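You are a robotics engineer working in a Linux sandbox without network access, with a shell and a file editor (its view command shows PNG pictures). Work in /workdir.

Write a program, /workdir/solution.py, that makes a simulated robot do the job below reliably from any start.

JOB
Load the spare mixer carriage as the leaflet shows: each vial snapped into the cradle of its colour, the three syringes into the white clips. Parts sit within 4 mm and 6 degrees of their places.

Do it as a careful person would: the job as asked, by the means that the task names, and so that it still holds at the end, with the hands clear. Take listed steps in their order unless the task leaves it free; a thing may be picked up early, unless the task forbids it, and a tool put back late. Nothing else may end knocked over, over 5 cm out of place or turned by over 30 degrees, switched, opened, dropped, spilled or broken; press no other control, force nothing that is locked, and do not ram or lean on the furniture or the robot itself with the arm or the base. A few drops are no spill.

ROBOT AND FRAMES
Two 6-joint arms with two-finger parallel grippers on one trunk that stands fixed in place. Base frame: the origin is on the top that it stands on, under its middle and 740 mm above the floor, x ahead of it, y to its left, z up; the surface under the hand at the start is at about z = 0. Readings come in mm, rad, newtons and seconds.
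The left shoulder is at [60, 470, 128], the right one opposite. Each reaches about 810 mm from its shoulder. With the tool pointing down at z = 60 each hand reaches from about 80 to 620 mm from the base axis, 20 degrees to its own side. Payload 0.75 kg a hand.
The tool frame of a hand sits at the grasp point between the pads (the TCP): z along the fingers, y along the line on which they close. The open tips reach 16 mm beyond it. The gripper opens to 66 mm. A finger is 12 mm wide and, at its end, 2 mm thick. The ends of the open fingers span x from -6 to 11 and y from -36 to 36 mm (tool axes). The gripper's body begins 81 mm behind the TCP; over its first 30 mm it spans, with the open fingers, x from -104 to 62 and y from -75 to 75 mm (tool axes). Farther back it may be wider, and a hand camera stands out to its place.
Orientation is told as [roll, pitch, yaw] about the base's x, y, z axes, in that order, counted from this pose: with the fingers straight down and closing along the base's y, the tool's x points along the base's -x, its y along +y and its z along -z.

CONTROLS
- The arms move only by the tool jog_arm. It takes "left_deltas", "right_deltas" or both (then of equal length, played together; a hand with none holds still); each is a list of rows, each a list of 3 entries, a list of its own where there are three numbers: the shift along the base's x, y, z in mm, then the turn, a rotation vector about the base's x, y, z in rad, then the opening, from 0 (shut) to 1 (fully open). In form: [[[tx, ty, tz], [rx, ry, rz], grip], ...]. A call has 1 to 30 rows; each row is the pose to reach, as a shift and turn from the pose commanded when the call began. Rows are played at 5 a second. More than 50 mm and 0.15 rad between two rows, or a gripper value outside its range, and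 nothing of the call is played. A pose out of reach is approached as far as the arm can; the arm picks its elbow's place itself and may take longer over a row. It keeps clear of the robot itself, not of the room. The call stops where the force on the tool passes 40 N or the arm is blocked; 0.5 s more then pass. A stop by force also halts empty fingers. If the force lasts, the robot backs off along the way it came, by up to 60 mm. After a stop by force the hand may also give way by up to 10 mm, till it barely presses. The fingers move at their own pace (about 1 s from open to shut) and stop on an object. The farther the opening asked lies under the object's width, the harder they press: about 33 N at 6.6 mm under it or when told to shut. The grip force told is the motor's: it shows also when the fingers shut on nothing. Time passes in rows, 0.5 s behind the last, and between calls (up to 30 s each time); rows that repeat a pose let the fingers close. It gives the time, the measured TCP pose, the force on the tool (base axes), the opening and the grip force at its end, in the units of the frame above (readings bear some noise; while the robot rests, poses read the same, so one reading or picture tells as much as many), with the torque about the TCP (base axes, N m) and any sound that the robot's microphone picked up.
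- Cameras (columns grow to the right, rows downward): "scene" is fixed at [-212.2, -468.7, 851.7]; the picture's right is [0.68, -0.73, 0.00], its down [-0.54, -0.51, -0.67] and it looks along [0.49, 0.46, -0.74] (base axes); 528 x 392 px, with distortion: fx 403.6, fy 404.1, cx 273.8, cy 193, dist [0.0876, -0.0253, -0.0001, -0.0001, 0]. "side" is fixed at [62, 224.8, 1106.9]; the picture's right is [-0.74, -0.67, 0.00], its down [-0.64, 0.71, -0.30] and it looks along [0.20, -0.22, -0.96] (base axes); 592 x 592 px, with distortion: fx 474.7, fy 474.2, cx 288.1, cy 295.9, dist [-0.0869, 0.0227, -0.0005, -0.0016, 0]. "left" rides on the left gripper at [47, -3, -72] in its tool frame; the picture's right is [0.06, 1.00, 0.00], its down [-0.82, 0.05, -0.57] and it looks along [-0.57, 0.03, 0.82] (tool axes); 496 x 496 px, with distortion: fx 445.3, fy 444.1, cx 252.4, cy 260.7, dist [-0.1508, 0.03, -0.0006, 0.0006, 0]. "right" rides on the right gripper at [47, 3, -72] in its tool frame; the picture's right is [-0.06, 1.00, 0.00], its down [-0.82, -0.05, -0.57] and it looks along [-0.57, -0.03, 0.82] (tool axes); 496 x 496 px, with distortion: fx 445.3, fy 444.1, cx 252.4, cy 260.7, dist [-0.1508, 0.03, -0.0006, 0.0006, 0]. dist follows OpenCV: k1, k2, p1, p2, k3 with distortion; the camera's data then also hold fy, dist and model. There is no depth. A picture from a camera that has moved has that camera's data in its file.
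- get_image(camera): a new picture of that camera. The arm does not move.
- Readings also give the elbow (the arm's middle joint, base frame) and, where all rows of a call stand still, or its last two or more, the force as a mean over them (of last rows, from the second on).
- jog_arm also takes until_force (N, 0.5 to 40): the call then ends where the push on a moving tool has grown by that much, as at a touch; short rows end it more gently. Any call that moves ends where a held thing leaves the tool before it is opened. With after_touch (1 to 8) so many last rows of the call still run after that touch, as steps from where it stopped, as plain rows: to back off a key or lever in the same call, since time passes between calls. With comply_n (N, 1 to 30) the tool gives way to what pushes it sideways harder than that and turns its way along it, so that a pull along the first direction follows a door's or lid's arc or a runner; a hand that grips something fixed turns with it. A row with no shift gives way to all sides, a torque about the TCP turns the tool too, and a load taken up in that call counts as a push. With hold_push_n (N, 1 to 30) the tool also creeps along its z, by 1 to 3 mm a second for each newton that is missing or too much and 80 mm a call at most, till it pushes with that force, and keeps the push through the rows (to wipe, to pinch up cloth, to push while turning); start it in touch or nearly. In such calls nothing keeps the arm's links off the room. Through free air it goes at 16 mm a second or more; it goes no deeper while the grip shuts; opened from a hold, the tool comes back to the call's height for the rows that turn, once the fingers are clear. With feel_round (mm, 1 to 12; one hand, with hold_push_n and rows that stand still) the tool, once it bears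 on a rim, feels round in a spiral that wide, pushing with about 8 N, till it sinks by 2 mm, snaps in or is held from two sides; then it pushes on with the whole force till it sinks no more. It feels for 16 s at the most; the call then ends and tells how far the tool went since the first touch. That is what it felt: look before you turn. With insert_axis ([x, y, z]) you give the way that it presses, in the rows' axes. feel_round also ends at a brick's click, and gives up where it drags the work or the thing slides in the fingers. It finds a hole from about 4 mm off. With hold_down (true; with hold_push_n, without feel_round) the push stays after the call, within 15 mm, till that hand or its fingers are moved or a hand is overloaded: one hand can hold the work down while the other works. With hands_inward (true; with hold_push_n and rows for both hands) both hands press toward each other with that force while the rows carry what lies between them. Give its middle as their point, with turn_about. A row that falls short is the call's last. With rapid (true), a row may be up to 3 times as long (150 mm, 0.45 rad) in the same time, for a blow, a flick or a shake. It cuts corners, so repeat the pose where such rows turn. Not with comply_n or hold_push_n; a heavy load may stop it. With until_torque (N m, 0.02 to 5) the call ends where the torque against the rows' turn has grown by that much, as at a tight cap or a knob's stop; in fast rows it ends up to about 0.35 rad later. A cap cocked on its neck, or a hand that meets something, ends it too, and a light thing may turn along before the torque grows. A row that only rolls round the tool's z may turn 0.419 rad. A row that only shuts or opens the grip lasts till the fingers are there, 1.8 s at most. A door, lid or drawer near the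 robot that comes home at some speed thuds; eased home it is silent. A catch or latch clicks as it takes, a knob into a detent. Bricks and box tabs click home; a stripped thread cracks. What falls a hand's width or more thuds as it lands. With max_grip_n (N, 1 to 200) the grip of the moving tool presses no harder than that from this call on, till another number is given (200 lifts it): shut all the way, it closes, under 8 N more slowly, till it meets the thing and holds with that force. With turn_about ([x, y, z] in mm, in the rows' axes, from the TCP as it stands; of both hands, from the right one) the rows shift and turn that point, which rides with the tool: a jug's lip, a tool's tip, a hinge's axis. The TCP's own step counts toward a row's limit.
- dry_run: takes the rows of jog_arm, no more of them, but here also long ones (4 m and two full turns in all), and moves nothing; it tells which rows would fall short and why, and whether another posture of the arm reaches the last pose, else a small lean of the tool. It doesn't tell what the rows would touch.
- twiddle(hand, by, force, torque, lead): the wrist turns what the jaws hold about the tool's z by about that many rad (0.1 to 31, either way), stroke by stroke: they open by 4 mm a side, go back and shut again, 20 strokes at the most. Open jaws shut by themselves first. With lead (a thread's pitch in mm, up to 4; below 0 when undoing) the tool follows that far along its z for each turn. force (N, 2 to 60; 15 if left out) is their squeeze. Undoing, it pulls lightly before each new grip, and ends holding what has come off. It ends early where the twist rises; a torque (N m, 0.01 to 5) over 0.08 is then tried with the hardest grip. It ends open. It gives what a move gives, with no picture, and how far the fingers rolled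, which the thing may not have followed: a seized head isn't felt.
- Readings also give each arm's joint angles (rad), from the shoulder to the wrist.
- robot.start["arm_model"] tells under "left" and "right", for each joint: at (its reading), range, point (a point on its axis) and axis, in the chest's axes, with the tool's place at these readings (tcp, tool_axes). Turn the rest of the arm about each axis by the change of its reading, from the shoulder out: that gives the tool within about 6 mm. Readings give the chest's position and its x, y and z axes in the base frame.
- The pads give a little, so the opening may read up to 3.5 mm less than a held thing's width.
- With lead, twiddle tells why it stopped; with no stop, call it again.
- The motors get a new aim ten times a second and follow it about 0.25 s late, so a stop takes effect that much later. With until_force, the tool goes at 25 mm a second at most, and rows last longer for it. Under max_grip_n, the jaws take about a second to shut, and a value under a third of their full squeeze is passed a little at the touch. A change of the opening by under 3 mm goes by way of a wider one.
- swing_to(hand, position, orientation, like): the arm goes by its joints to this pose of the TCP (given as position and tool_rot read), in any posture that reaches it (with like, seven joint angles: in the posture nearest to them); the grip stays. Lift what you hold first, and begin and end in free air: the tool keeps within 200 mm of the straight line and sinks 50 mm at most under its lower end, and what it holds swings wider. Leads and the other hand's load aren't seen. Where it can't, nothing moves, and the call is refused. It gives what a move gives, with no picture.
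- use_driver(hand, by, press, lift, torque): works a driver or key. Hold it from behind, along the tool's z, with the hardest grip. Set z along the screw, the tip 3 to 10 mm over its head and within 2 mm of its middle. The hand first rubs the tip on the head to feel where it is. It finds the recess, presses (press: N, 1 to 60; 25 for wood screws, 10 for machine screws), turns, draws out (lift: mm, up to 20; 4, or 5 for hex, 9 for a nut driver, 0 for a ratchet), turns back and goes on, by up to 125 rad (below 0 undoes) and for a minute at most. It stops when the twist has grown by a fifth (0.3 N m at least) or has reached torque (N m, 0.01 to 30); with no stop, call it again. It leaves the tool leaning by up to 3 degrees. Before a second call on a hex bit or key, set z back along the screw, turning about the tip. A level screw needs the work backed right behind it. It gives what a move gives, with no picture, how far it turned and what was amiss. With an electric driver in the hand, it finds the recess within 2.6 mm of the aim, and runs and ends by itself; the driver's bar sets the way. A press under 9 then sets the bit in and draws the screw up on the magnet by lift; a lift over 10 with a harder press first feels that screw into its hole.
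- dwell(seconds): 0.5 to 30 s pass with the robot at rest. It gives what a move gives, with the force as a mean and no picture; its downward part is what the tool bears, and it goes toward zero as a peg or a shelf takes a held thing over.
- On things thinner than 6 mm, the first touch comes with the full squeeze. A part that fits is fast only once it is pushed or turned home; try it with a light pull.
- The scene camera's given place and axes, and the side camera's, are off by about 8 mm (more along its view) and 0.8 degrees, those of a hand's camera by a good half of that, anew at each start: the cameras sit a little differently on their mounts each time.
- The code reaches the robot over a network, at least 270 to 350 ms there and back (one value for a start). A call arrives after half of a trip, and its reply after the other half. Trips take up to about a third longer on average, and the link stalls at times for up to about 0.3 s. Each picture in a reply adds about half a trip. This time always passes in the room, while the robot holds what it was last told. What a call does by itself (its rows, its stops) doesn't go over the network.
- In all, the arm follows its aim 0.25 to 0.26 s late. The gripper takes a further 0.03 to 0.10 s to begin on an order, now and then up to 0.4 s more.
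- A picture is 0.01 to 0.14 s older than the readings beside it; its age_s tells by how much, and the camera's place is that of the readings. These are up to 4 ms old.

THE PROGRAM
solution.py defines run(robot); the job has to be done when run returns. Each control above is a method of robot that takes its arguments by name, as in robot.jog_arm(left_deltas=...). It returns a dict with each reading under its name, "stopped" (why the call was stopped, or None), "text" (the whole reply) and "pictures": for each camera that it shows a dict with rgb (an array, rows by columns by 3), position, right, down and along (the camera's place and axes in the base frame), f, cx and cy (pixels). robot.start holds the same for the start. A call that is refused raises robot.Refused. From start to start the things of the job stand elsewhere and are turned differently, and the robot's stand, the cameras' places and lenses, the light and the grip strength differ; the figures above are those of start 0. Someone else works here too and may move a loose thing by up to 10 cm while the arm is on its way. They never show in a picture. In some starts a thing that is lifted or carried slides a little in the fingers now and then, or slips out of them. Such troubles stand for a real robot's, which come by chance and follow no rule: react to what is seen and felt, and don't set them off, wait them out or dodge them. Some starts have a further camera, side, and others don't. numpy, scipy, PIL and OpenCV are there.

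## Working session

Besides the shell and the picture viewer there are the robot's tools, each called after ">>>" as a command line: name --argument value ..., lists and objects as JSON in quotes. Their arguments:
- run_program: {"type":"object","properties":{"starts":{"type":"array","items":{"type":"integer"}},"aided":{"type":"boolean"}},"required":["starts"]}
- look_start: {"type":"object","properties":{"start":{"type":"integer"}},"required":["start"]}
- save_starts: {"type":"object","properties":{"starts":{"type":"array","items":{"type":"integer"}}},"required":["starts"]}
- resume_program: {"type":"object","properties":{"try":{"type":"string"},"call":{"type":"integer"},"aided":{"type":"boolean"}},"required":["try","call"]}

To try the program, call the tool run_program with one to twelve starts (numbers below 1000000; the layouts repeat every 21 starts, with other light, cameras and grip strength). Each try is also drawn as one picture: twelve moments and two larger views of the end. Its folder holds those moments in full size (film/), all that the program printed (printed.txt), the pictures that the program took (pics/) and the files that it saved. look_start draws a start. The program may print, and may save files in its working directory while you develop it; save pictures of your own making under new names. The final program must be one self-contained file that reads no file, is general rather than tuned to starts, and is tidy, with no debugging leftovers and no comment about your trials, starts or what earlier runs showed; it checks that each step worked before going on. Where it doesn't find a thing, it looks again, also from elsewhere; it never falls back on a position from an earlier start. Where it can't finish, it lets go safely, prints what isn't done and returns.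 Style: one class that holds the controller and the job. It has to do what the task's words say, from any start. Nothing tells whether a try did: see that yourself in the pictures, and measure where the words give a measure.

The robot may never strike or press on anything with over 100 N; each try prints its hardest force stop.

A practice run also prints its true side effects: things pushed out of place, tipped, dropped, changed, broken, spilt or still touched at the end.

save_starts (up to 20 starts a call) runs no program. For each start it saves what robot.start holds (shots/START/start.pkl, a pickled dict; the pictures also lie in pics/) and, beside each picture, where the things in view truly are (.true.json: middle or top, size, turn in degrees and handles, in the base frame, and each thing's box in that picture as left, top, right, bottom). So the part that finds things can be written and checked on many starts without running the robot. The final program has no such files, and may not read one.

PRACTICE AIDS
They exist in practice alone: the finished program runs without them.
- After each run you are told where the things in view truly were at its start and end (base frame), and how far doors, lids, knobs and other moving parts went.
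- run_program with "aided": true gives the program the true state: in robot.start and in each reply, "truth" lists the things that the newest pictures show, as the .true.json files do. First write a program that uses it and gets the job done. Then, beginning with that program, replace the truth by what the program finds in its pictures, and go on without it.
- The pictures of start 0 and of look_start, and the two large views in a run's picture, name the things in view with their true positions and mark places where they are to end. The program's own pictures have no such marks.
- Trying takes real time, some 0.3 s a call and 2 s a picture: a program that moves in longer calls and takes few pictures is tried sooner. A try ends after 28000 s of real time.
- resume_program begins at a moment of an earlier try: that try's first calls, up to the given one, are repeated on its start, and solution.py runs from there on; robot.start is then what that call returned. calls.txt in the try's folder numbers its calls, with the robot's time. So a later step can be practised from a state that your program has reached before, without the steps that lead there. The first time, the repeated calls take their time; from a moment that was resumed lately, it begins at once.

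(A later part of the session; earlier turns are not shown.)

```bash
cd /workdir; cat src/e_class.py
```

```text
# ---------------------------------------------------------------- the job

PARKED = np.array([-.35, -.4, 1.6, 0, 1.9, 0])
SWEEP = ([(turn, -.49, 1.76, 0, 2.05, 0) for turn in (-.25, .35, .9, 1.4)]
         + [(turn, .1, 1.16, 0, 1.97, 0) for turn in (1.3, .9, .5, .1)])
# For each arm: where along the carriage to look, from how far, along which heading and how steeply.
CLOSE_LOOKS = ([(-190, 220, 0, 55), (-40, 190, -75, 45), (-20, 190, 195, 75), (-120, 190, 180, 85), (-200, 190, 180, 85)],
               [(-180, 220, 15, 55), (-330, 190, 0, 55), (-350, 190, 75, 55), (-340, 170, 180, 65), (-260, 190, 180, 85)])
MARGIN = 25.0                                                 # room kept while travelling
DETOUR_COST = 12.0                                            # what a move loses in score by setting the part down on the way
CRAMPED = -42.0                                               # under this score, neighbours are moved aside if that helps
SPOTS = np.array([(x, y, 20) for x in range(140, 521, 40) for y in range(-460, 461, 40)], float)
SEATED, NEARLY_SEATED = 2.5, 9.0                              # how far from its seat a part may be to count as such
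ATTEMPTS = 10                                                 # moves and mishaps allowed for each part
TABLE_COLOUR = np.array([135, 152, 154])


class Loader:
    def __init__(self, robot):
        self.robot = robot
        self.arms = [Bag(name=name, side=side, offsets=np.zeros(6), shift=np.zeros(3), mount=nominal_mount(side),
                         opening=FULL_GAP, held=None, way=None, gain=np.ones(3), finger_fits=[], sightings=[],
                         lag=np.zeros((6, 3)), lag_cov=np.tile(np.diag([.03, .12, .15]) * DEG, (6, 1, 1)) ** 2)
                     for name, side in (("left", -1), ("right", 1))]
        self.carriage = self.leaflet = None
        self.parts = [Bag(name=f"{colour} vial", colour=colour, shape=VIAL, seats=[along((-28, y, 74.8), (-1, 0, 0))])
                      for colour, y in CRADLE_Y.items()]
        self.parts += [Bag(name="syringe", colour="purple", shape=SYRINGE, seats=[along((-2.25, y, 70.7), (-1, 0, 0)) for y in CLIP_Y])
                       for _ in CLIP_Y]
        for part in self.parts:
            part.edges, part.pose, part.last_seen, part.failed = partial(part_edges, part.shape, part.colour), None, None, []
        self.troubles = (RuntimeError, ValueError, robot.Refused)
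        self.read(robot.start)

    # ------------------------------------------------------------ moving

    def read(self, reply):
        for arm in self.arms:
            if arm.name + "_position" in reply:
                turn = Rotation.from_euler("xyz", reply[arm.name + "_tool_rot"]).as_matrix() * (-1, 1, -1)
                arm.q = solve_joints(arm.side, frame(reply[arm.name + "_position"], turn))
                arm.gap = reply[arm.name + "_finger_gap"]
        return reply

    def tool(self, arm, q=None):
        """Where the tool truly is at these joint readings."""
        return frame(arm.shift) @ links(arm.side, (arm.q if q is None else q) + arm.offsets)[2]

    def joints(self, arm, tool, spare=0.0):
        """The joint readings at which the tool truly has these poses; NaN where it cannot."""
        true = solve_joints(arm.side, frame(-arm.shift) @ tool)
        q = true - arm.offsets
        within = (np.minimum(q, true) > JOINT_LOW + spare) & (np.maximum(q, true) < JOINT_HIGH - spare)
        return np.where(within.all(-1, keepdims=True), q, np.nan)

    def lag_terms(self, arm, q, trend):
        torque = load_torques(arm.side, q, (0, 0, -arm.held.shape.weight if arm.held else 0))
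        return np.stack([torque, trend + 0 * q, 1 + 0 * q], -1)

    def command_for(self, arm, q, trend=0.0):
        """The command at which the soft joints come to rest at q, when they get there moving with that trend."""
        return q - (self.lag_terms(arm, q, trend) * (arm.lag + np.c_[SOFTNESS, -FRICTION, np.zeros(6)])).sum(-1)

    def learn_lag(self, arm, wanted, trend):
        """Kalman step for each joint's sag, friction and offset."""
        terms = self.lag_terms(arm, wanted, trend)
        arm.lag_cov = arm.lag_cov + (np.diag([.002, .025, .035]) * DEG) ** 2
        pull = np.einsum("jab,jb->ja", arm.lag_cov, terms)
        gain = pull / ((pull * terms).sum(1) + (.07 * DEG) ** 2)[:, None] * np.abs(trend)[:, None]
        arm.lag = arm.lag + gain * np.clip(arm.q - wanted, -.4 * DEG, .4 * DEG)[:, None]
        arm.lag_cov = arm.lag_cov - gain[:, :, None] * pull[:, None]

    def sync(self, arm):
        """Give the arm a known command at the place where it is."""
        q = self.command_for(arm, arm.q)
        arm.aim = links(arm.side, q)[2]
        self.read(self.robot.swing_to(
            hand=arm.name, position=arm.aim[:3, 3].tolist(), like=np.insert(q, 2, 0).tolist(),
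            orientation=Rotation.from_matrix(arm.aim[:3, :3] * (-1, 1, -1)).as_euler("xyz").tolist()))

    def jog(self, arm, aims):
        for first in range(0, len(aims), 30):
            rows = [[(T[:3, 3] - arm.aim[:3, 3]).tolist(), rotvec(T[:3, :3] @ arm.aim[:3, :3].T).tolist(), arm.opening / FULL_GAP]
                    for T in aims[first:first + 30]]
            reply = self.read(self.robot.jog_arm(**{arm.name + "_deltas": rows}))
            arm.aim = aims[first + len(rows) - 1]
            if reply["stopped"] or "out of reach" in reply["text"]:
                self.sync(arm)
            if reply["stopped"]:
                raise RuntimeError(f"the {arm.name} arm was {reply['stopped']}")

    def grip(self, arm, opening):
        if opening != arm.opening:
            arm.opening = opening
            self.jog(arm, [arm.aim] * 2)

    def follow(self, arm, path, pace=30.0, free=True):
        """Go through these postures at up to pace mm a row, leading each joint by its sag and friction."""
        path = np.vstack([arm.q, path])
        fine = np.vstack([path[:1]] + [np.linspace(a, b, 21)[1:] for a, b in zip(path, path[1:])])
        tools = self.tool(arm, fine)
        turn = np.maximum(np.linalg.norm(np.diff(tools[:, :3, :3], axis=0), axis=(1, 2)) / 2 ** .5, np.abs(np.diff(fine, axis=0)).max(1))
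        effort = np.r_[0, np.cumsum(np.maximum(length(np.diff(tools[:, :3, 3], axis=0)), 280 * turn))] / pace
        rows = np.arange(int(effort[-1]) + (3 if effort[-1] > 1 else 1))
        speed = np.minimum(rows, rows[::-1]).clip(max=2) + 1
        q = np.stack([np.interp(np.cumsum(speed) / speed.sum() * effort[-1], effort, column) for column in fine.T], 1)
        q = np.vstack([q, q[-1], q[-1]])
        trend = np.zeros_like(q)
        for i, change in enumerate(np.diff(np.vstack([arm.q, q[:-1]]), axis=0)):
            trend[i] = np.where(np.abs(change) > .02 * DEG, np.sign(change), trend[i - 1])
        self.jog(arm, links(arm.side, self.command_for(arm, q, trend))[2])
        if free:
            self.learn_lag(arm, q[-1], trend[-2])

    def line_to(self, arm, start, goal):
        """Postures along the straight line between two tool poses."""
        shift, turn = goal[:3, 3] - start[:3, 3], rotvec(goal[:3, :3] @ start[:3, :3].T)
        shares = np.linspace(0, 1, int(length(shift) / 12) + 2)[1:]
        return self.joints(arm, np.array([frame(start[:3, 3] + t * shift, rot(t * turn) @ start[:3, :3]) for t in shares]))

    def slide(self, arm, goal, pace=12.0, within=np.inf, free=True):
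        """Move the tool straight to a pose, and correct it till it is that near; free says that it touches nothing."""
        for _ in range(5 if free else 2):
            path = self.line_to(arm, self.tool(arm), goal)
            if np.isnan(path).any():
                raise RuntimeError(f"the {arm.name} arm does not reach that far")
            self.follow(arm, path, pace, free)
            if apart(goal, self.tool(arm)) < within:
                break

    # ------------------------------------------------------------ keeping clear

    def solids(self, without=(), boxes=CARRIAGE.hull):
        """All that the arms must keep off, but for the table."""
        solids = ROBOT_BODY + (self.leaflet or [UNSEEN])
        if self.carriage is not None:
            solids = solids + [block(self.carriage, box[:3], box[3:]) for box in boxes]
        return solids + [rod(part.pose, *piece) for part in self.parts for piece in part.shape.rods
                         if part.pose is not None and not any(part is skipped for skipped in without)]

    def balls(self, arm, q, gap, load=None):
        """Balls that cover the hand with its load, and those that cover the links, for each posture."""
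        upper, fore, tool = links(arm.side, np.atleast_2d(q) + arm.offsets)
        hand = hand_balls(gap) if load is None else np.r_[load, hand_balls(gap)]
        return placed(frame(arm.shift) @ tool, hand), placed(fore, FOREARM_BALLS), placed(upper, UPPER_ARM_BALLS)

    def room(self, arm, q, solids, gap=FULL_GAP, load=None):
        """Least distance of the arm from the solids, from the other arm and from itself, for each posture."""
        hand, fore, upper = self.balls(arm, q, gap, load)
        moving = np.concatenate([hand, fore], 1)
        other = self.other(arm)
        gaps = [(distance_to(solid, moving[..., :3]) - moving[..., 3]).min(1) for solid in solids]
        gaps += [ball_gap(moving, np.concatenate(self.balls(other, PARKED, FULL_GAP), 1)) - 10,
                 ball_gap(hand, upper), ball_gap(hand[:, :-3], fore) + 15]
        return np.min(gaps, 0)

    def other(self, arm):
        return self.arms[arm is self.arms[0]]

    def route(self, arm, goal):
        """Postures that lead to the goal with room to spare, over the things on the table where that can be done."""
        solids, start = self.solids([arm.held]) + [TABLE], arm.q
        load = placed(arm.hold, arm.held.shape.balls) if arm.held else None
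        ends, end_room = self.tool(arm, np.array([start, goal])), self.room(arm, [start, goal], solids, arm.gap, load)

        def spare(vias):
            path = [start] + vias + [goal]
            q = np.vstack([np.linspace(a, b, int(length((b - a) * (3, 3, 3, 1.5, 1.5, 1)) / .1) + 2) for a, b in zip(path, path[1:])])
            gone = length(self.tool(arm, q)[:, None, :3, 3] - ends[:, :3, 3])
            return (self.room(arm, q, solids, arm.gap, load) - np.minimum(MARGIN, (end_room - 3 + .12 * gone).min(1))).min()

        def above(q, height):
            hand = self.balls(arm, q, arm.gap, load)[0][0]
            rise = max(0, height - (hand[:, 2] - hand[:, 3]).min())
            lifted = self.joints(arm, raised(self.tool(arm, q), rise))
            return q - (0, rise / 400, 0, 0, 0, 0) if np.isnan(lifted[0]) else lifted

        def choices():
            if length(ends[0, :3, 3] - ends[1, :3, 3]) < 100:
                yield []
            for height in (145, 200, 290):
                yield [above(start, height), above(goal, height)]
            rng = np.random.default_rng(0)
            for _ in range(80):
                a, b = above(start, rng.uniform(60, 260)), above(goal, rng.uniform(60, 260))
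                middle = a + (b - a) * rng.uniform(0, 1, 6) + rng.normal((0, -.25, 0, 0, 0, 0), .25)
                yield [a, middle.clip(JOINT_LOW + .1, JOINT_HIGH - .1), b]

        best, most = None, -MARGIN / 2
        for vias in choices():
            left = spare(vias)
            if left > most:
                best, most = vias + [goal], left
            if left >= 0:
                break
        if best is None:
            raise RuntimeError(f"no free way for the {arm.name} arm")
        return best

    def go(self, arm, goal):
        if np.isnan(goal).any():
            raise RuntimeError(f"the {arm.name} arm does not reach that far")
        if goal is not PARKED:
            self.park(self.other(arm))
        self.follow(arm, self.route(arm, np.array(goal)))
        if np.abs(arm.q - goal).max() > 3 * DEG:
            self.sync(arm)
            raise RuntimeError(f"the {arm.name} arm did not arrive")

    @staticmethod
    def parked(arm):
        return np.abs(arm.q - PARKED).max() < 3 * DEG

    def park(self, arm):
        if not self.parked(arm):
            self.go(arm, PARKED)

    # ------------------------------------------------------------ looking

    def snap(self, arm):
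        return Bag(arm=arm, q=arm.q, gap=arm.gap, picture=self.robot.get_image(camera=arm.name)["pictures"][arm.name])

    def view(self, shot, calibrated=True):
        tool = self.tool(shot.arm, shot.q)
        view = make_view(shot.picture, tool @ shot.arm.mount, shot.arm.gain, self.carriage if calibrated else None)
        for s in (-1, 1):
            corners = np.r_[finger_corners(shot.gap, s), [(20, s * (shot.gap / 2 + 28), -42), (-20, s * (shot.gap / 2 + 35), -45)]]
            cover(view, apply(tool, packed(outline(corners))[0]))
        return view

    def viewpoint(self, arm, target, distance, heading=None, pitch=65 * DEG):
        """The free posture with an open view of the target that comes nearest to the wishes, or None."""
        grid = np.array(list(product((1, 1.25, 1.6, 2), np.arange(0, 360, 15) * DEG, np.arange(35, 90, 10) * DEG)))
        cameras = gaze(target, distance * grid[:, 0], grid[:, 1], grid[:, 2])
        q = self.joints(arm, cameras @ inv(arm.mount), spare=.05)
        cost = 3 * grid[:, 0] + 2 * np.abs(grid[:, 2] - pitch) + .3 * length(q - arm.q) + 3 * np.maximum(.7 - q[:, 4], 0)
        if heading is not None:
            cost += 2 * np.abs((grid[:, 1] - heading + np.pi) % (2 * np.pi) - np.pi)
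        order = np.argsort(cost)[:np.isfinite(cost).sum()]
        solids = self.solids()
        for first in range(0, len(order), 40):
            some = order[first:first + 40]
            sight = np.linspace(target, cameras[some, :3, 3], 16)[5:]
            good = np.min([distance_to(solid, sight).min(0) for solid in solids], 0) > 10
            good &= self.room(arm, q[some], solids + [LOOSE_LAYER]) > MARGIN + 5
            if good.any():
                return q[some[good][0]]
        return None

    def look(self, arm, target, distance, heading=None, pitch=65 * DEG):
        q = self.viewpoint(arm, target, distance, heading, pitch)
        if q is None:
            return None
        self.grip(arm, FULL_GAP)
        self.go(arm, q)
        return self.snap(arm)

    def arms_for(self, target):
        return sorted(self.arms, key=lambda arm: arm.side * target[1] + 250 * self.parked(arm))

    def look_at(self, target, distance, aside=0.0, pitch=65 * DEG):
        """A view of the target by the arm that suits, or None; aside turns it from that arm's own heading."""
        for arm in self.arms_for(target):
            shot = self.look(arm, target, distance, np.arctan2(target[1] + 470 * arm.side, target[0] - 60) + aside, pitch)
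            if shot:
                return self.view(shot)
        return None

    def sweep(self, arm, change):
        shots = []
        for q in SWEEP:
            self.go(arm, np.add(q, change))
            shots.append(self.snap(arm))
        return shots

    # ------------------------------------------------------------ calibration

    def balance(self, arm, shots):
        """Take the camera's colour cast and brightness out, by the bluer half of what it saw, which is the table."""
        pixels = np.concatenate([np.asarray(shot.picture["rgb"])[:170:6, ::6].reshape(-1, 3) for shot in shots]) + 1.0
        pixels = pixels[pixels.sum(1) > .7 * np.median(pixels.sum(1))]
        blueness = pixels[:, 2] / pixels[:, 0]
        arm.gain = TABLE_COLOUR / np.median(pixels[blueness > np.median(blueness)], 0)

    def sight_fingers(self, arm):
        """Measure how the camera sits on the hand."""
        prior, edges = inv(nominal_mount(arm.side)), finger_edges(arm.gap)
        guesses = [frame((0, 0, back)) @ prior for back in range(-15, 16, 5)]
        fit = locate(make_view(self.snap(arm).picture, frame()), prior, carry_over(spread((3, 3, 7), .6), prior), lambda eye: edges, 50, guesses)
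        if fit and fit.share > .4:
            arm.finger_fits.append((fit.pose, self.weights(fit, spread(.2, .2))))

    @staticmethod
    def weights(fit, noise):
        return np.linalg.inv(np.linalg.cholesky(4 * np.linalg.inv(fit.info + 1e-4 * np.eye(6)) + noise))

    def sight_carriage(self, shot):
        """Measure the carriage in a picture, going by its colour tags and by what is known so far."""
        view, arm, tool = self.view(shot, calibrated=False), shot.arm, self.tool(shot.arm, shot.q)
        fit = best_fit(locate_closely(view, pose, carry_over(spread(20, 4), inv(tool) @ pose), carriage_edges, 30)
                       for pose in (guess_carriage(view), self.carriage) if pose is not None)
        if not fit or fit.share < .35 or fit.support < 80:
            return False
        arm.sightings.append((shot.q, view.into @ fit.pose, self.weights(fit, carry_over(spread(.4, .12), inv(tool) @ fit.pose))))
        return True

    def calibrate(self):
        """Solve for the carriage's place and each arm's joint offsets and camera mount from all sightings."""
        scale = np.r_[np.array([1, 1, 1, 3, 3, 4]) * DEG, 1.5, 1.5, 1.5, 2.5, 2.5, 6, np.ones(3) * .4 * DEG]

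        def misfit(values):
            self.carriage = frame((*values[:2], 0)) @ spin(Z, values[2] * DEG)
            errors = [values[3:]]
            for arm, own in zip(self.arms, values[3:].reshape(2, -1) * scale):
                arm.offsets, arm.shift, arm.mount = own[:6], own[6:9], nominal_mount(arm.side) @ step(own[9:])
                pairs = [(weights, inv(T) @ inv(arm.mount)) for T, weights in arm.finger_fits]
                if arm.sightings:
                    q, T, weights = packed(arm.sightings)
                    pairs += zip(weights, np.linalg.inv(self.tool(arm, q) @ arm.mount @ T) @ self.carriage)
                if pairs:
                    weights, off = packed(pairs)
                    errors.append(np.einsum("nab,nb->na", weights, np.c_[off[:, :3, 3], rotvec(off[:, :3, :3])]).ravel())
            return np.concatenate(errors)

        known = [np.r_[arm.offsets, arm.shift, unstep(inv(nominal_mount(arm.side)) @ arm.mount)] / scale for arm in self.arms]
        values = np.r_[self.carriage[:2, 3], unstep(self.carriage)[5] / DEG, np.concatenate(known)]
        for loss in ("soft_l1", "cauchy"):
            values = least_squares(misfit, values, loss=loss, f_scale=3, max_nfev=30, ftol=1e-5).x
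        misfit(values)

    def survey(self):
        """Look over the table with both hands, find the things on it, and calibrate the arms on the carriage."""
        for arm in self.arms:
            self.sync(arm)
        for arm in self.arms:
            self.park(arm)
        for arm, opening in product(self.arms, (30.0, FULL_GAP)):
            self.grip(arm, opening)
            self.sight_fingers(arm)
        shots = []
        for change in (0, (-.2, 0, 0, 0, -.15, .6)):
            for arm in self.arms:
                shots += self.sweep(arm, change)
                self.balance(arm, [shot for shot in shots if shot.arm is arm])
            if self.find_carriage(shots) and self.find_leaflet(shots):
                break
        if self.carriage is None:
            raise RuntimeError("the carriage was not found")
        spotted = [{part.colour: spot_parts(view, part) for part in self.parts[:5]} for view in map(self.view, shots)]
        for part in self.parts:
            fit = best_fit(fit for fits in spotted for fit in fits[part.colour] if self.vacant(part, fit.pose))
            part.pose, part.last_seen = fit and levelled(part, fit.pose), apply(self.carriage, (0, -190, 0))
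        for arm, wishes in zip(self.arms[::-1], CLOSE_LOOKS[::-1]):
            for y, distance, heading, pitch in wishes:
                shot = self.look(arm, apply(self.carriage, (-40, y, 65)), distance, heading * DEG, pitch * DEG)
                if shot and self.sight_carriage(shot):
                    self.calibrate()

    def find_carriage(self, shots):
        if not sum(self.sight_carriage(shot) for shot in shots):
            return False
        self.carriage = step(np.median([unstep(self.tool(arm, q) @ arm.mount @ T) for arm in self.arms for q, T, _ in arm.sightings], 0))
        self.calibrate()
        for arm in self.arms:
            arm.sightings = []
        seen = sum(self.sight_carriage(shot) for shot in shots)
        self.calibrate()
        return seen > 2

    def find_leaflet(self, shots):
        foot, score = guess_leaflet([self.view(shot) for shot in shots], self.carriage)
        self.set_leaflet(foot)
        return score > 80

    def set_leaflet(self, foot):
        """Keep off the leaflet, its stand, and all that lies far behind the carriage."""
        self.leaflet = [block(foot @ spin(Y, LEAFLET_LEAN), (-6, -214, -30), (110, 214, 302)),
                        block(foot, (100, -214, -30), (197, 214, 200)),
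                        block(self.carriage, (410, -2000, -500), (900, 2000, 2000))]

    def unexplained(self, part, point):
        """Whether paint of the part's colour at this point is neither a tag, nor on the leaflet, nor another part."""
        known = [mark_of(other, other.pose) for other in self.parts if other is not part and other.pose is not None]
        if part.shape is VIAL:
            known += [apply(self.carriage, (x, CRADLE_Y[part.colour] + y, z)) for x, z in (TAG, (18, 72)) for y in (-10, 0, 10)]
        return all(length(point - mark) > 11 for mark in known) and distance_to(self.leaflet[0], point) > 0


    def vacant(self, part, pose):
        """Whether the part can be at this pose without being something else that is known."""
        middle = apply(pose, (0, 0, (part.shape.head - part.shape.foot) / 2))
        return self.unexplained(part, mark_of(part, pose)) and all(
            distance_to(rod(other.pose, *other.shape.rods[0]), middle) > 0
            for other in self.parts if other is not part and other.pose is not None)
```

```bash
cd /workdir; cat src/f_job.py
```

```text
    # ------------------------------------------------------------ keeping track of the parts

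    def seat_error(self, part, seat):
        """How far a part is from a seat, in mm or degrees, whichever is more."""
        off = inv(seat) @ part.pose
        roll = np.arcsin(min(abs(off[0, 1]), 1)) * (part.shape is SYRINGE)
        return max(length(off[:3, 3]), np.hypot(np.arccos(min(off[2, 2], 1)), roll) / DEG * 2 / 3)

    def in_seat(self, part):
        return part.pose is not None and min(self.seat_error(part, self.carriage @ seat) for seat in part.seats) < SEATED

    def seat_for(self, part):
        """The free seat that the part is nearly in, or else the first free one."""
        others = [other for other in self.parts if other is not part and self.in_seat(other)]
        free = [seat for seat in self.carriage @ np.array(part.seats) if all(self.seat_error(other, seat) > 10 for other in others)]
        return min(free, key=lambda seat: min(self.seat_error(part, seat), 20))

    def loose(self, colour=None):
        return [part for part in self.parts if colour in (None, part.colour) and not self.in_seat(part)]

    def on_carriage(self, part, pose):
        balls = placed(inv(self.carriage) @ pose, part.shape.balls)
        return ((balls[:, 2] > 50) & (distance_to(block(frame(), (-96, -423, 0), (20, 51, 160)), balls[:, :3]) < 0)).any()

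    def resight(self, view, part, shift):
        """Measure a part again near where it is thought to be."""
        if part.pose[2, 2] > .9:
            cov = spread((shift, shift, 2.5), (.7, .7, .01))
        else:
            cov = spread((2.5, shift, shift), (2, 3 if self.on_carriage(part, part.pose) else 1, 3 * part.shape.roll_freedom))
        fit = locate_closely(view, part.pose, cov, part.edges, np.clip(2.5 * shift / pixel_size(view, middle_of(part)), 6, 90))
        if convincing(fit):
            part.pose = fit.pose
        return convincing(fit)

    def lose(self, part):
        part.pose, part.last_seen = None, middle_of(part)

    def review(self, due):
        """Look at these parts again, and search for those that are not where they were."""
        while due:
            part, *due = due
            view = part.pose is not None and self.look_at(middle_of(part), 250)
            if view and self.resight(view, part, 5):
                due = [other for other in due if other.pose is None or not in_sight(view, placed(other.pose, other.shape.balls)[:, :3])[1].all()
                       or not self.resight(view, other, 5)]
            else:
                self.search(part)
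        for part in self.loose():
            if part.pose is not None:
                part.pose = levelled(part, part.pose)

    def neighbours(self, points, radius, without):
        return [part for part in self.loose() if not any(part is skipped for skipped in without)
                and (part.pose is None or length(np.array(points) - middle_of(part)).min() < radius)]

    def search(self, part):
        """Look over the table, outward from where the part was last seen, and examine all that has its colour."""
        if part.pose is not None:
            self.lose(part)
        grid = (*part.last_seen[:2], 30) + 150.0 * np.array(list(product(range(-6, 7), range(-11, 12), [0])))
        grid = grid[(np.abs(grid[:, :2] - (330, 0)) < (450, 800)).all(1)]
        views, examined, target = [], [], part.last_seen
        while len(grid):
            nearest = (length(grid - part.last_seen) + .6 * length(grid - target)).argmin()
            target, grid = grid[nearest], np.delete(grid, nearest, 0)
            view = self.look_at(target, 330, pitch=75 * DEG)
            if not view:
                continue
            views = views[-11:] + [view]
            for point in [mark_of(part, fit.pose) for fit in spot_parts(view, part)] + mark_points(views, part):
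                if self.unexplained(part, point) and all(length(point - old) > 20 for old in examined):
                    examined.append(point)
                    if self.examine(part, point):
                        return
        raise RuntimeError(f"the {part.name} was not found")

    def examine(self, part, point):
        views = list(filter(None, (self.look_at(point, 240, aside * DEG) for aside in (75, 0, -75))))
        fit = fit_anyhow(views, part, point)
        if convincing(fit) and self.unexplained(part, mark_of(part, fit.pose)):
            part.pose = fit.pose
        return part.pose is not None

    def inspect(self, part):
        """Measure from close above how a part lies in its seat."""
        seat = self.seat_for(part)
        for arm in sorted(self.arms, key=self.parked):
            ways = list(filter(None, self.handling(arm, part, seat, part.shape.grasps)))
            if ways:
                self.go(arm, ways[0].above)
                self.grip(arm, FULL_GAP)
                if self.resight(self.view(self.snap(arm)), part, 3):
                    return
        self.review([part])

    # ------------------------------------------------------------ planning

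    def surroundings(self, part, pose):
        """The solids that the hand has to come very near for a part at this pose, and the others."""
        if not self.on_carriage(part, pose):
            return [TABLE], self.solids([part])
        y = (inv(self.carriage) @ pose)[1, 3]
        seated = [other for other in self.parts if other is not part and self.in_seat(other)]
        near = [block(self.carriage, box[:3], box[3:]) for box in CARRIAGE.boxes if box[1] - 130 < y < box[4] + 130]
        return near + [rod(other.pose, *piece) for other in seated for piece in other.shape.rods], self.solids([part] + seated, ())

    def handling(self, arm, part, pose, grasps):
        """For each grasp, the best way to have the hand round the part at this pose and to get there, or None."""
        shape, upright, aboard = part.shape, pose[2, 2] > .9, self.on_carriage(part, pose)
        if shape is VIAL:
            turns = [(a, 0, 0) for a in range(0, 360, 10)] if upright else [(a, 0, abs(a) * .6) for a in (0, -8, 8, -16, 16, -28, 28)]
        else:
            turns = [(0, a, abs(a) / 2) for a in ((0,) if aboard else (0, -4, 4, -8, 8, -13, 13))]
        turns = np.array(turns, float)
        tools = pose @ spin(Z, turns[:, 0] * DEG) @ np.array([g.pose for g in grasps])[:, None] @ spin(Z, turns[:, 1] * DEG)
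        near, solids = self.surroundings(part, pose)
        best = [None] * len(grasps)
        for back, (narrower, opening) in [(0, (0, shape.release))] if aboard else product((2, 0), enumerate(shape.openings)):
            away = unit((0, 0, 1) - back * tools[..., :3, 2]) * (55 if aboard else 70 if back or not upright else 90)
            q = self.joints(arm, np.array([tools, frame(away / 2) @ tools, frame(away) @ tools, raised(tools, 55)]), spare=.03)
            which, how = np.nonzero(np.isfinite(q[..., 0]).all(0) & (np.abs(q - q[0]).max((0, 3)) < 1))
            if len(which):
                fits = np.min([self.room(arm, q[0, which, how], near, gap) for gap in (opening, 2 * shape.radius)], 0) > .5
                which, how = which[fits], how[fits]
            if not len(which):
                continue
            q = q[:, which, how]
            room = self.room(arm, q.reshape(-1, 6), solids, opening).reshape(4, -1).min(0)
            score = np.interp(room, (0, 5, 12, 20, 40), (-60, -20, -8, -3, 0)) - turns[how, 2] - 3 * narrower ** 2 - (not back)
            score -= 12 * np.maximum(.7 - q[..., 4].min(0), 0) + 10 * np.maximum(.8 - q[..., 2].min(0), 0) + .7 * np.abs(q[0, :, 3])
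            score -= sum(8 * (np.abs(q[0] - failed).max(1) < .3) for failed in part.failed)
            for i in np.flatnonzero(room > 1):
                g, t = which[i], how[i]
                if best[g] is None or score[i] > best[g].score:
                    best[g] = Bag(score=score[i], room=room[i], tool=inv(pose) @ tools[g, t], away=away[g, t], opening=opening,
                                  pose=pose @ spin(Z, turns[t, 0] * DEG), posture=q[0, i], above=q[2, i])
        return best

    def takes(self, arm, part, pose, grasps):
        """The ways to take a part, as moves that still lack a place to put it."""
        return [Bag(arm=arm, part=part, grasp=g, take=take, score=take.score - g.cost)
                for g, take in zip(grasps, self.handling(arm, part, pose, grasps)) if take]

    def with_put(self, moves, pose, seating):
        """The best of one arm's moves for putting the part at this pose."""
        puts = moves and self.handling(moves[0].arm, moves[0].part, pose, [move.grasp for move in moves])
        return self.best(Bag(**{**vars(move), "score": move.score + put.score}, put=put, seating=seating) for move, put in zip(moves, puts) if put)

    @staticmethod
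    def best(moves):
        return max(moves, key=lambda move: move.score, default=Bag(score=-np.inf))

    def direct(self, part, pose):
        return self.best(self.with_put(self.takes(arm, part, pose, part.shape.grasps), self.seat_for(part), True) for arm in self.arms)

    def to_table(self, part, choices, resting, best):
        """The move to a free spot from where the part is best taken to its seat, if it beats the best move so far."""
        free = np.min([distance_to(solid, SPOTS) for solid in self.solids([part])], 0)
        order = np.argsort(length(SPOTS - part.pose[:3, 3]) + length(SPOTS - self.seat_for(part)[:3, 3]) - 6 * free.clip(max=120))
        for spot, moves in product(SPOTS[order][free[order] > 82][:50], choices):
            if self.best(moves).score - DETOUR_COST > best.score + 8:
                pose = frame(spot * (1, 1, 0)) @ resting
                move = self.with_put(moves, pose, False)
                if move.score - DETOUR_COST > best.score + 6:
                    move.score += max(self.direct(part, pose).score, -150) - DETOUR_COST
                    best = move if move.score > best.score + 1 else best
        return best

    def detour(self, part, best):
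        shape, twist = part.shape, inv(along(part.pose[:3, 3], part.pose[:3, 2])) @ part.pose
        grasps = [Bag(**{**vars(g), "pose": inv(twist) @ g.pose}) for g in shape.grasps + shape.rough_grasps]
        choices = [sorted(self.takes(arm, part, part.pose, grasps), key=lambda move: -move.score)[:6] for arm in self.arms]
        return self.to_table(part, choices, resting(shape, part.pose[2, 2] > .9, twist), best)

    def plan_for(self, parts):
        best = self.best(self.direct(part, part.pose) for part in parts)
        for part in parts:
            if best.score < -DETOUR_COST - 8:
                best = self.detour(part, best)
        return best

    def plan(self, parts):
        """The next move for one of these like parts: to its seat, to a handier spot, or of a neighbour that is in the way."""
        parts = [part for part in parts if self.on_carriage(part, part.pose)] or parts
        best = self.plan_for(parts)
        for other in self.neighbours([middle_of(part) for part in parts], 160, parts):
            move = self.detour(other, best) if best.score < CRAMPED else best
            if move is not best:
                pose, other.pose = other.pose, move.put.pose
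                move.score, other.pose = min(move.score, self.plan_for(parts).score) - 8, pose
                best = self.best([best, move])
        if best.score == -np.inf:
            raise RuntimeError(f"no way to get hold of the {parts[0].name}")
        return best

    # ------------------------------------------------------------ handling

    def measure_hold(self, arm):
        """See how the part sits between the fingers, where it may have slid. Tells whether it was made out."""
        part, tool = arm.held, self.tool(arm)
        if arm.gap < 3:
            raise RuntimeError(f"the {part.name} has left the hand")
        view, cov = self.view(self.snap(arm)), spread((3, .7, 5), (1, 4, 4 * part.shape.roll_freedom))
        fit = locate_closely(view, tool @ arm.hold, cov, part.edges, 40)
        for swing, share in ((24, max(.35, .85 * arm.hold_share)), (88, .35)):
            if not convincing(fit, share):
                guesses = [tool @ hold for hold in slid_holds(part.shape, arm.hold, arm.gap, swing)]
                guesses = sorted(guesses, key=lambda T: edge_score(view, part, T, 10))[-12:]
                slid = filter(None, (refine([view], T, part.edges, T, cov, (18, 12, 8, 5, 4, 3, 2)) for T in guesses))
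                slid = best_fit(other for other in slid if between_pads(inv(tool) @ other.pose))
                if slid and (not convincing(fit) or slid.support > 1.07 * fit.support):
                    fit = slid
        if convincing(fit):
            arm.hold, arm.hold_share = inv(tool) @ fit.pose, fit.share
        part.pose = tool @ arm.hold
        return convincing(fit)

    def pick(self, move):
        arm, part, take = move.arm, move.part, move.take
        planned = part.pose
        self.grip(arm, take.opening)
        part.failed.append(take.posture)
        self.go(arm, take.above)
        arm.way = take
        for share in (.45, 0):
            if not self.resight(self.view(self.snap(arm)), part, 4) or apart(part.pose, planned) > 13:
                raise RuntimeError(f"the {part.name} is not where it was")
            self.slide(arm, frame(share * take.away) @ part.pose @ take.tool, within=2 if share else 3, free=share > 0)
        if apart(self.tool(arm), part.pose @ take.tool) > 7:
            raise RuntimeError(f"the hand does not get round the {part.name}")
        self.grip(arm, 0.0)
        if abs(arm.gap + 1 - 2 * np.interp(move.grasp.z, *part.shape.profile)) > 4.5:
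            raise RuntimeError(f"the fingers did not shut on the {part.name}")
        arm.held, arm.hold, arm.hold_share = part, inv(move.grasp.pose), np.inf
        part.failed.pop()
        if not self.on_carriage(part, part.pose):
            self.draw_out(arm)

    def draw_out(self, arm):
        """If the held part reaches under the carriage, slide it out along the table."""
        tool, part = raised(self.tool(arm), 1), arm.held
        balls = placed(tool, np.r_[placed(arm.hold, part.shape.balls), hand_balls(arm.gap)])
        base = block(self.carriage, CARRIAGE.hull[0][:3], CARRIAGE.hull[0][3:])
        shifts = directions(10, [0])[:, None] * np.arange(0, 150, 5)[:, None]
        room = np.array([(distance_to(solid, balls[:, :3] + shifts[:, :, None]) - balls[:, 3]).min(2)
                         for solid in [base] + self.solids([part])])
        if room[0, 0, 0] < 5:
            reached = np.isfinite(self.joints(arm, frame(shifts) @ tool)[..., 0])
            passable = (reached & (room > np.minimum(room[..., :1], 7) - 2).all(0)).cumprod(1)
            shifts = shifts[passable * room[0] > 10]
            if not len(shifts):
                raise RuntimeError(f"the {part.name} cannot be drawn out from under the carriage")
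            shift = shifts[(length(shifts) + length(np.cross(shifts, part.pose[:3, 2]))).argmin()]
            self.slide(arm, frame(shift) @ tool, pace=6, free=False)

    def press(self, arm, goal, force):
        """Go to the goal, push there with this force, and ease off."""
        self.slide(arm, goal, pace=5, free=False)
        q = self.joints(arm, goal)
        torque = load_torques(arm.side, q, force, gravity=0.0) * np.r_[np.linspace(.2, 1, 5), 1, 1][:, None]
        self.jog(arm, links(arm.side, self.command_for(arm, q + 0 * torque, np.clip(torque[-1] / .4, -1, 1)) + SOFTNESS * torque)[2])
        self.jog(arm, links(arm.side, self.command_for(arm, arm.q[None]))[2])

    def carry(self, arm, pose, way):
        """Lift the held part clear and bring it above this pose."""
        if arm.way:
            self.slide(arm, raised(self.tool(arm), max(2, arm.way.pose[2, 3] + 50 - (self.tool(arm) @ arm.hold)[2, 3])))
        arm.way = None
        self.go(arm, self.joints(arm, raised(pose, 50) @ inv(arm.hold)))
        arm.way = way

    def check_hold(self, arm, seat):
        """Measure the hold, and make sure that the hand can take the part into the seat with it."""
        part = arm.held
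        if not self.measure_hold(arm):
            raise RuntimeError(f"the {part.name} cannot be made out in the hand")
        q = self.joints(arm, np.array([raised(seat, height) for height in (4, 40)]) @ inv(arm.hold))
        near, others = self.surroundings(part, seat)
        if not all(self.room(arm, q, near + others, gap).min() > -1 for gap in (arm.gap, part.shape.release)):
            raise RuntimeError(f"the {part.name} has slid too far in the fingers")

    def lower_in(self, arm, way):
        """Take the held part down through its clips. A vial goes in short of the rear wall, so as not to catch on it."""
        over, touching, *deeper = [raised(way.pose, height) @ frame((0, 0, short)) for short, height in arm.held.shape.way_in]
        self.carry(arm, deeper[-1], way)
        self.check_hold(arm, way.pose)
        for _ in range(3):
            hold = arm.hold
            self.slide(arm, over @ inv(hold), within=1.3)
            self.check_hold(arm, way.pose)
            if apart(hold, arm.hold) < 2:
                break
        self.slide(arm, touching @ inv(arm.hold), pace=4, within=2.2, free=False)
        for pose in deeper[:-1]:
            self.slide(arm, pose @ inv(arm.hold), pace=4, free=False)
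        self.press(arm, deeper[-1] @ inv(arm.hold), (0, 0, -8))

    def seat(self, move):
        """Snap the held part into its clips, push it home and let go."""
        arm, part, seat = move.arm, move.part, move.put.pose
        for _ in range(4):
            if self.seat_error(part, seat) >= NEARLY_SEATED:
                self.lower_in(arm, move.put)
            self.measure_hold(arm)
            if self.seat_error(part, seat) < NEARLY_SEATED:
                self.press(arm, seat @ frame((0, 0, -part.shape.beyond)) @ inv(arm.hold), part.shape.push)
                return self.release(arm, move.put)
        raise RuntimeError(f"the {part.name} does not go in")

    def set_down(self, move):
        arm, pose = move.arm, move.put.pose
        self.carry(arm, pose, move.put)
        self.measure_hold(arm)
        self.slide(arm, raised(pose, 12) @ inv(arm.hold), pace=8, free=False)
        self.measure_hold(arm)
        self.press(arm, pose @ inv(arm.hold), (0, 0, -5))
        self.release(arm, move.put)

    def release(self, arm, way):
        self.grip(arm, way.opening)
        arm.held.pose, arm.held = self.tool(arm) @ arm.hold, None
        self.withdraw(arm, way)

    def withdraw(self, arm, way):
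        path = self.line_to(arm, self.tool(arm), frame(way.away * .6) @ self.tool(arm))
        if (self.tool(arm, way.above) - self.tool(arm))[:3, 3] @ unit(way.away) < .7 * length(way.away):
            path = path[:0]
        arm.way = None
        self.follow(arm, np.vstack([path[np.isfinite(path[:, 0])], way.above]), pace=12)

    def recover(self, arm):
        """Get the hand clear after a mishap, and put what it still holds on the table."""
        self.jog(arm, [arm.aim] * 6)
        part = arm.held
        if part:
            part.pose = self.tool(arm) @ arm.hold
        if part and arm.gap > 3:
            self.measure_hold(arm)
            moves = [Bag(arm=arm, part=part, grasp=Bag(pose=inv(arm.hold)), score=0.0)]
            twist = spin(Z, -np.arctan2(arm.hold[2, 1], arm.hold[2, 0]))
            for height, upright in product((0, 4, 10), (part.shape is VIAL, False)):
                move = self.to_table(part, [moves], raised(resting(part.shape, upright, twist), height), self.best([]))
                if move.score > -np.inf:
                    return self.set_down(move)
            raise RuntimeError(f"there is no place to put the {part.name} down")
        if part:
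            self.lose(part)
            arm.held = None
        if arm.way:
            self.grip(arm, arm.way.opening)
            self.withdraw(arm, arm.way)

    # ------------------------------------------------------------ the whole job

    def advance(self, colour):
        """Look at the parts of this colour and at what stands round them, and make the next move."""
        due = self.loose(colour)
        self.review(due)
        near = self.neighbours([middle_of(part) for part in due], 300, due)
        self.review(near)
        if not self.loose(colour):
            return
        move = self.plan(self.loose(colour))
        unchecked = [] if move.seating else self.neighbours([move.put.pose[:3, 3]], 300, due + near)
        if unchecked:
            self.review(unchecked)
            move = self.plan(self.loose(colour))
        self.pick(move)
        if move.seating:
            self.seat(move)
            self.inspect(move.part)
        else:
            self.set_down(move)

    def attempt(self, action, *arguments):
        try:
            action(*arguments)
            return True
        except self.troubles as trouble:
            print(f"Trouble: {trouble}")
            return False

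    def clear_hands(self):
        return all(any(self.attempt(self.recover, arm) for _ in range(3)) for arm in self.arms if arm.held or arm.way)

    def load(self, colour):
        for _ in range(ATTEMPTS * len(self.loose(colour))):
            if not self.attempt(self.advance, colour) and not self.clear_hands():
                break
            if not self.loose(colour):
                return
        raise RuntimeError("giving up")

    def load_all(self):
        self.survey()
        for _ in range(3):
            for colour in (*COLOURS, "purple"):
                if self.loose(colour):
                    self.load(colour)
            for part in sorted(self.parts, key=lambda part: part.pose[1, 3]):
                self.inspect(part)
            if not self.loose():
                break

    def work(self):
        self.attempt(self.load_all)
        self.clear_hands()
        for arm in self.arms:
            self.attempt(self.park, arm)
        left = [part.name for part in self.loose()]
        print(f"Not done, not in place: {', '.join(left)}." if left else "The carriage is loaded.")


def run(robot):
    Loader(robot).work()
```

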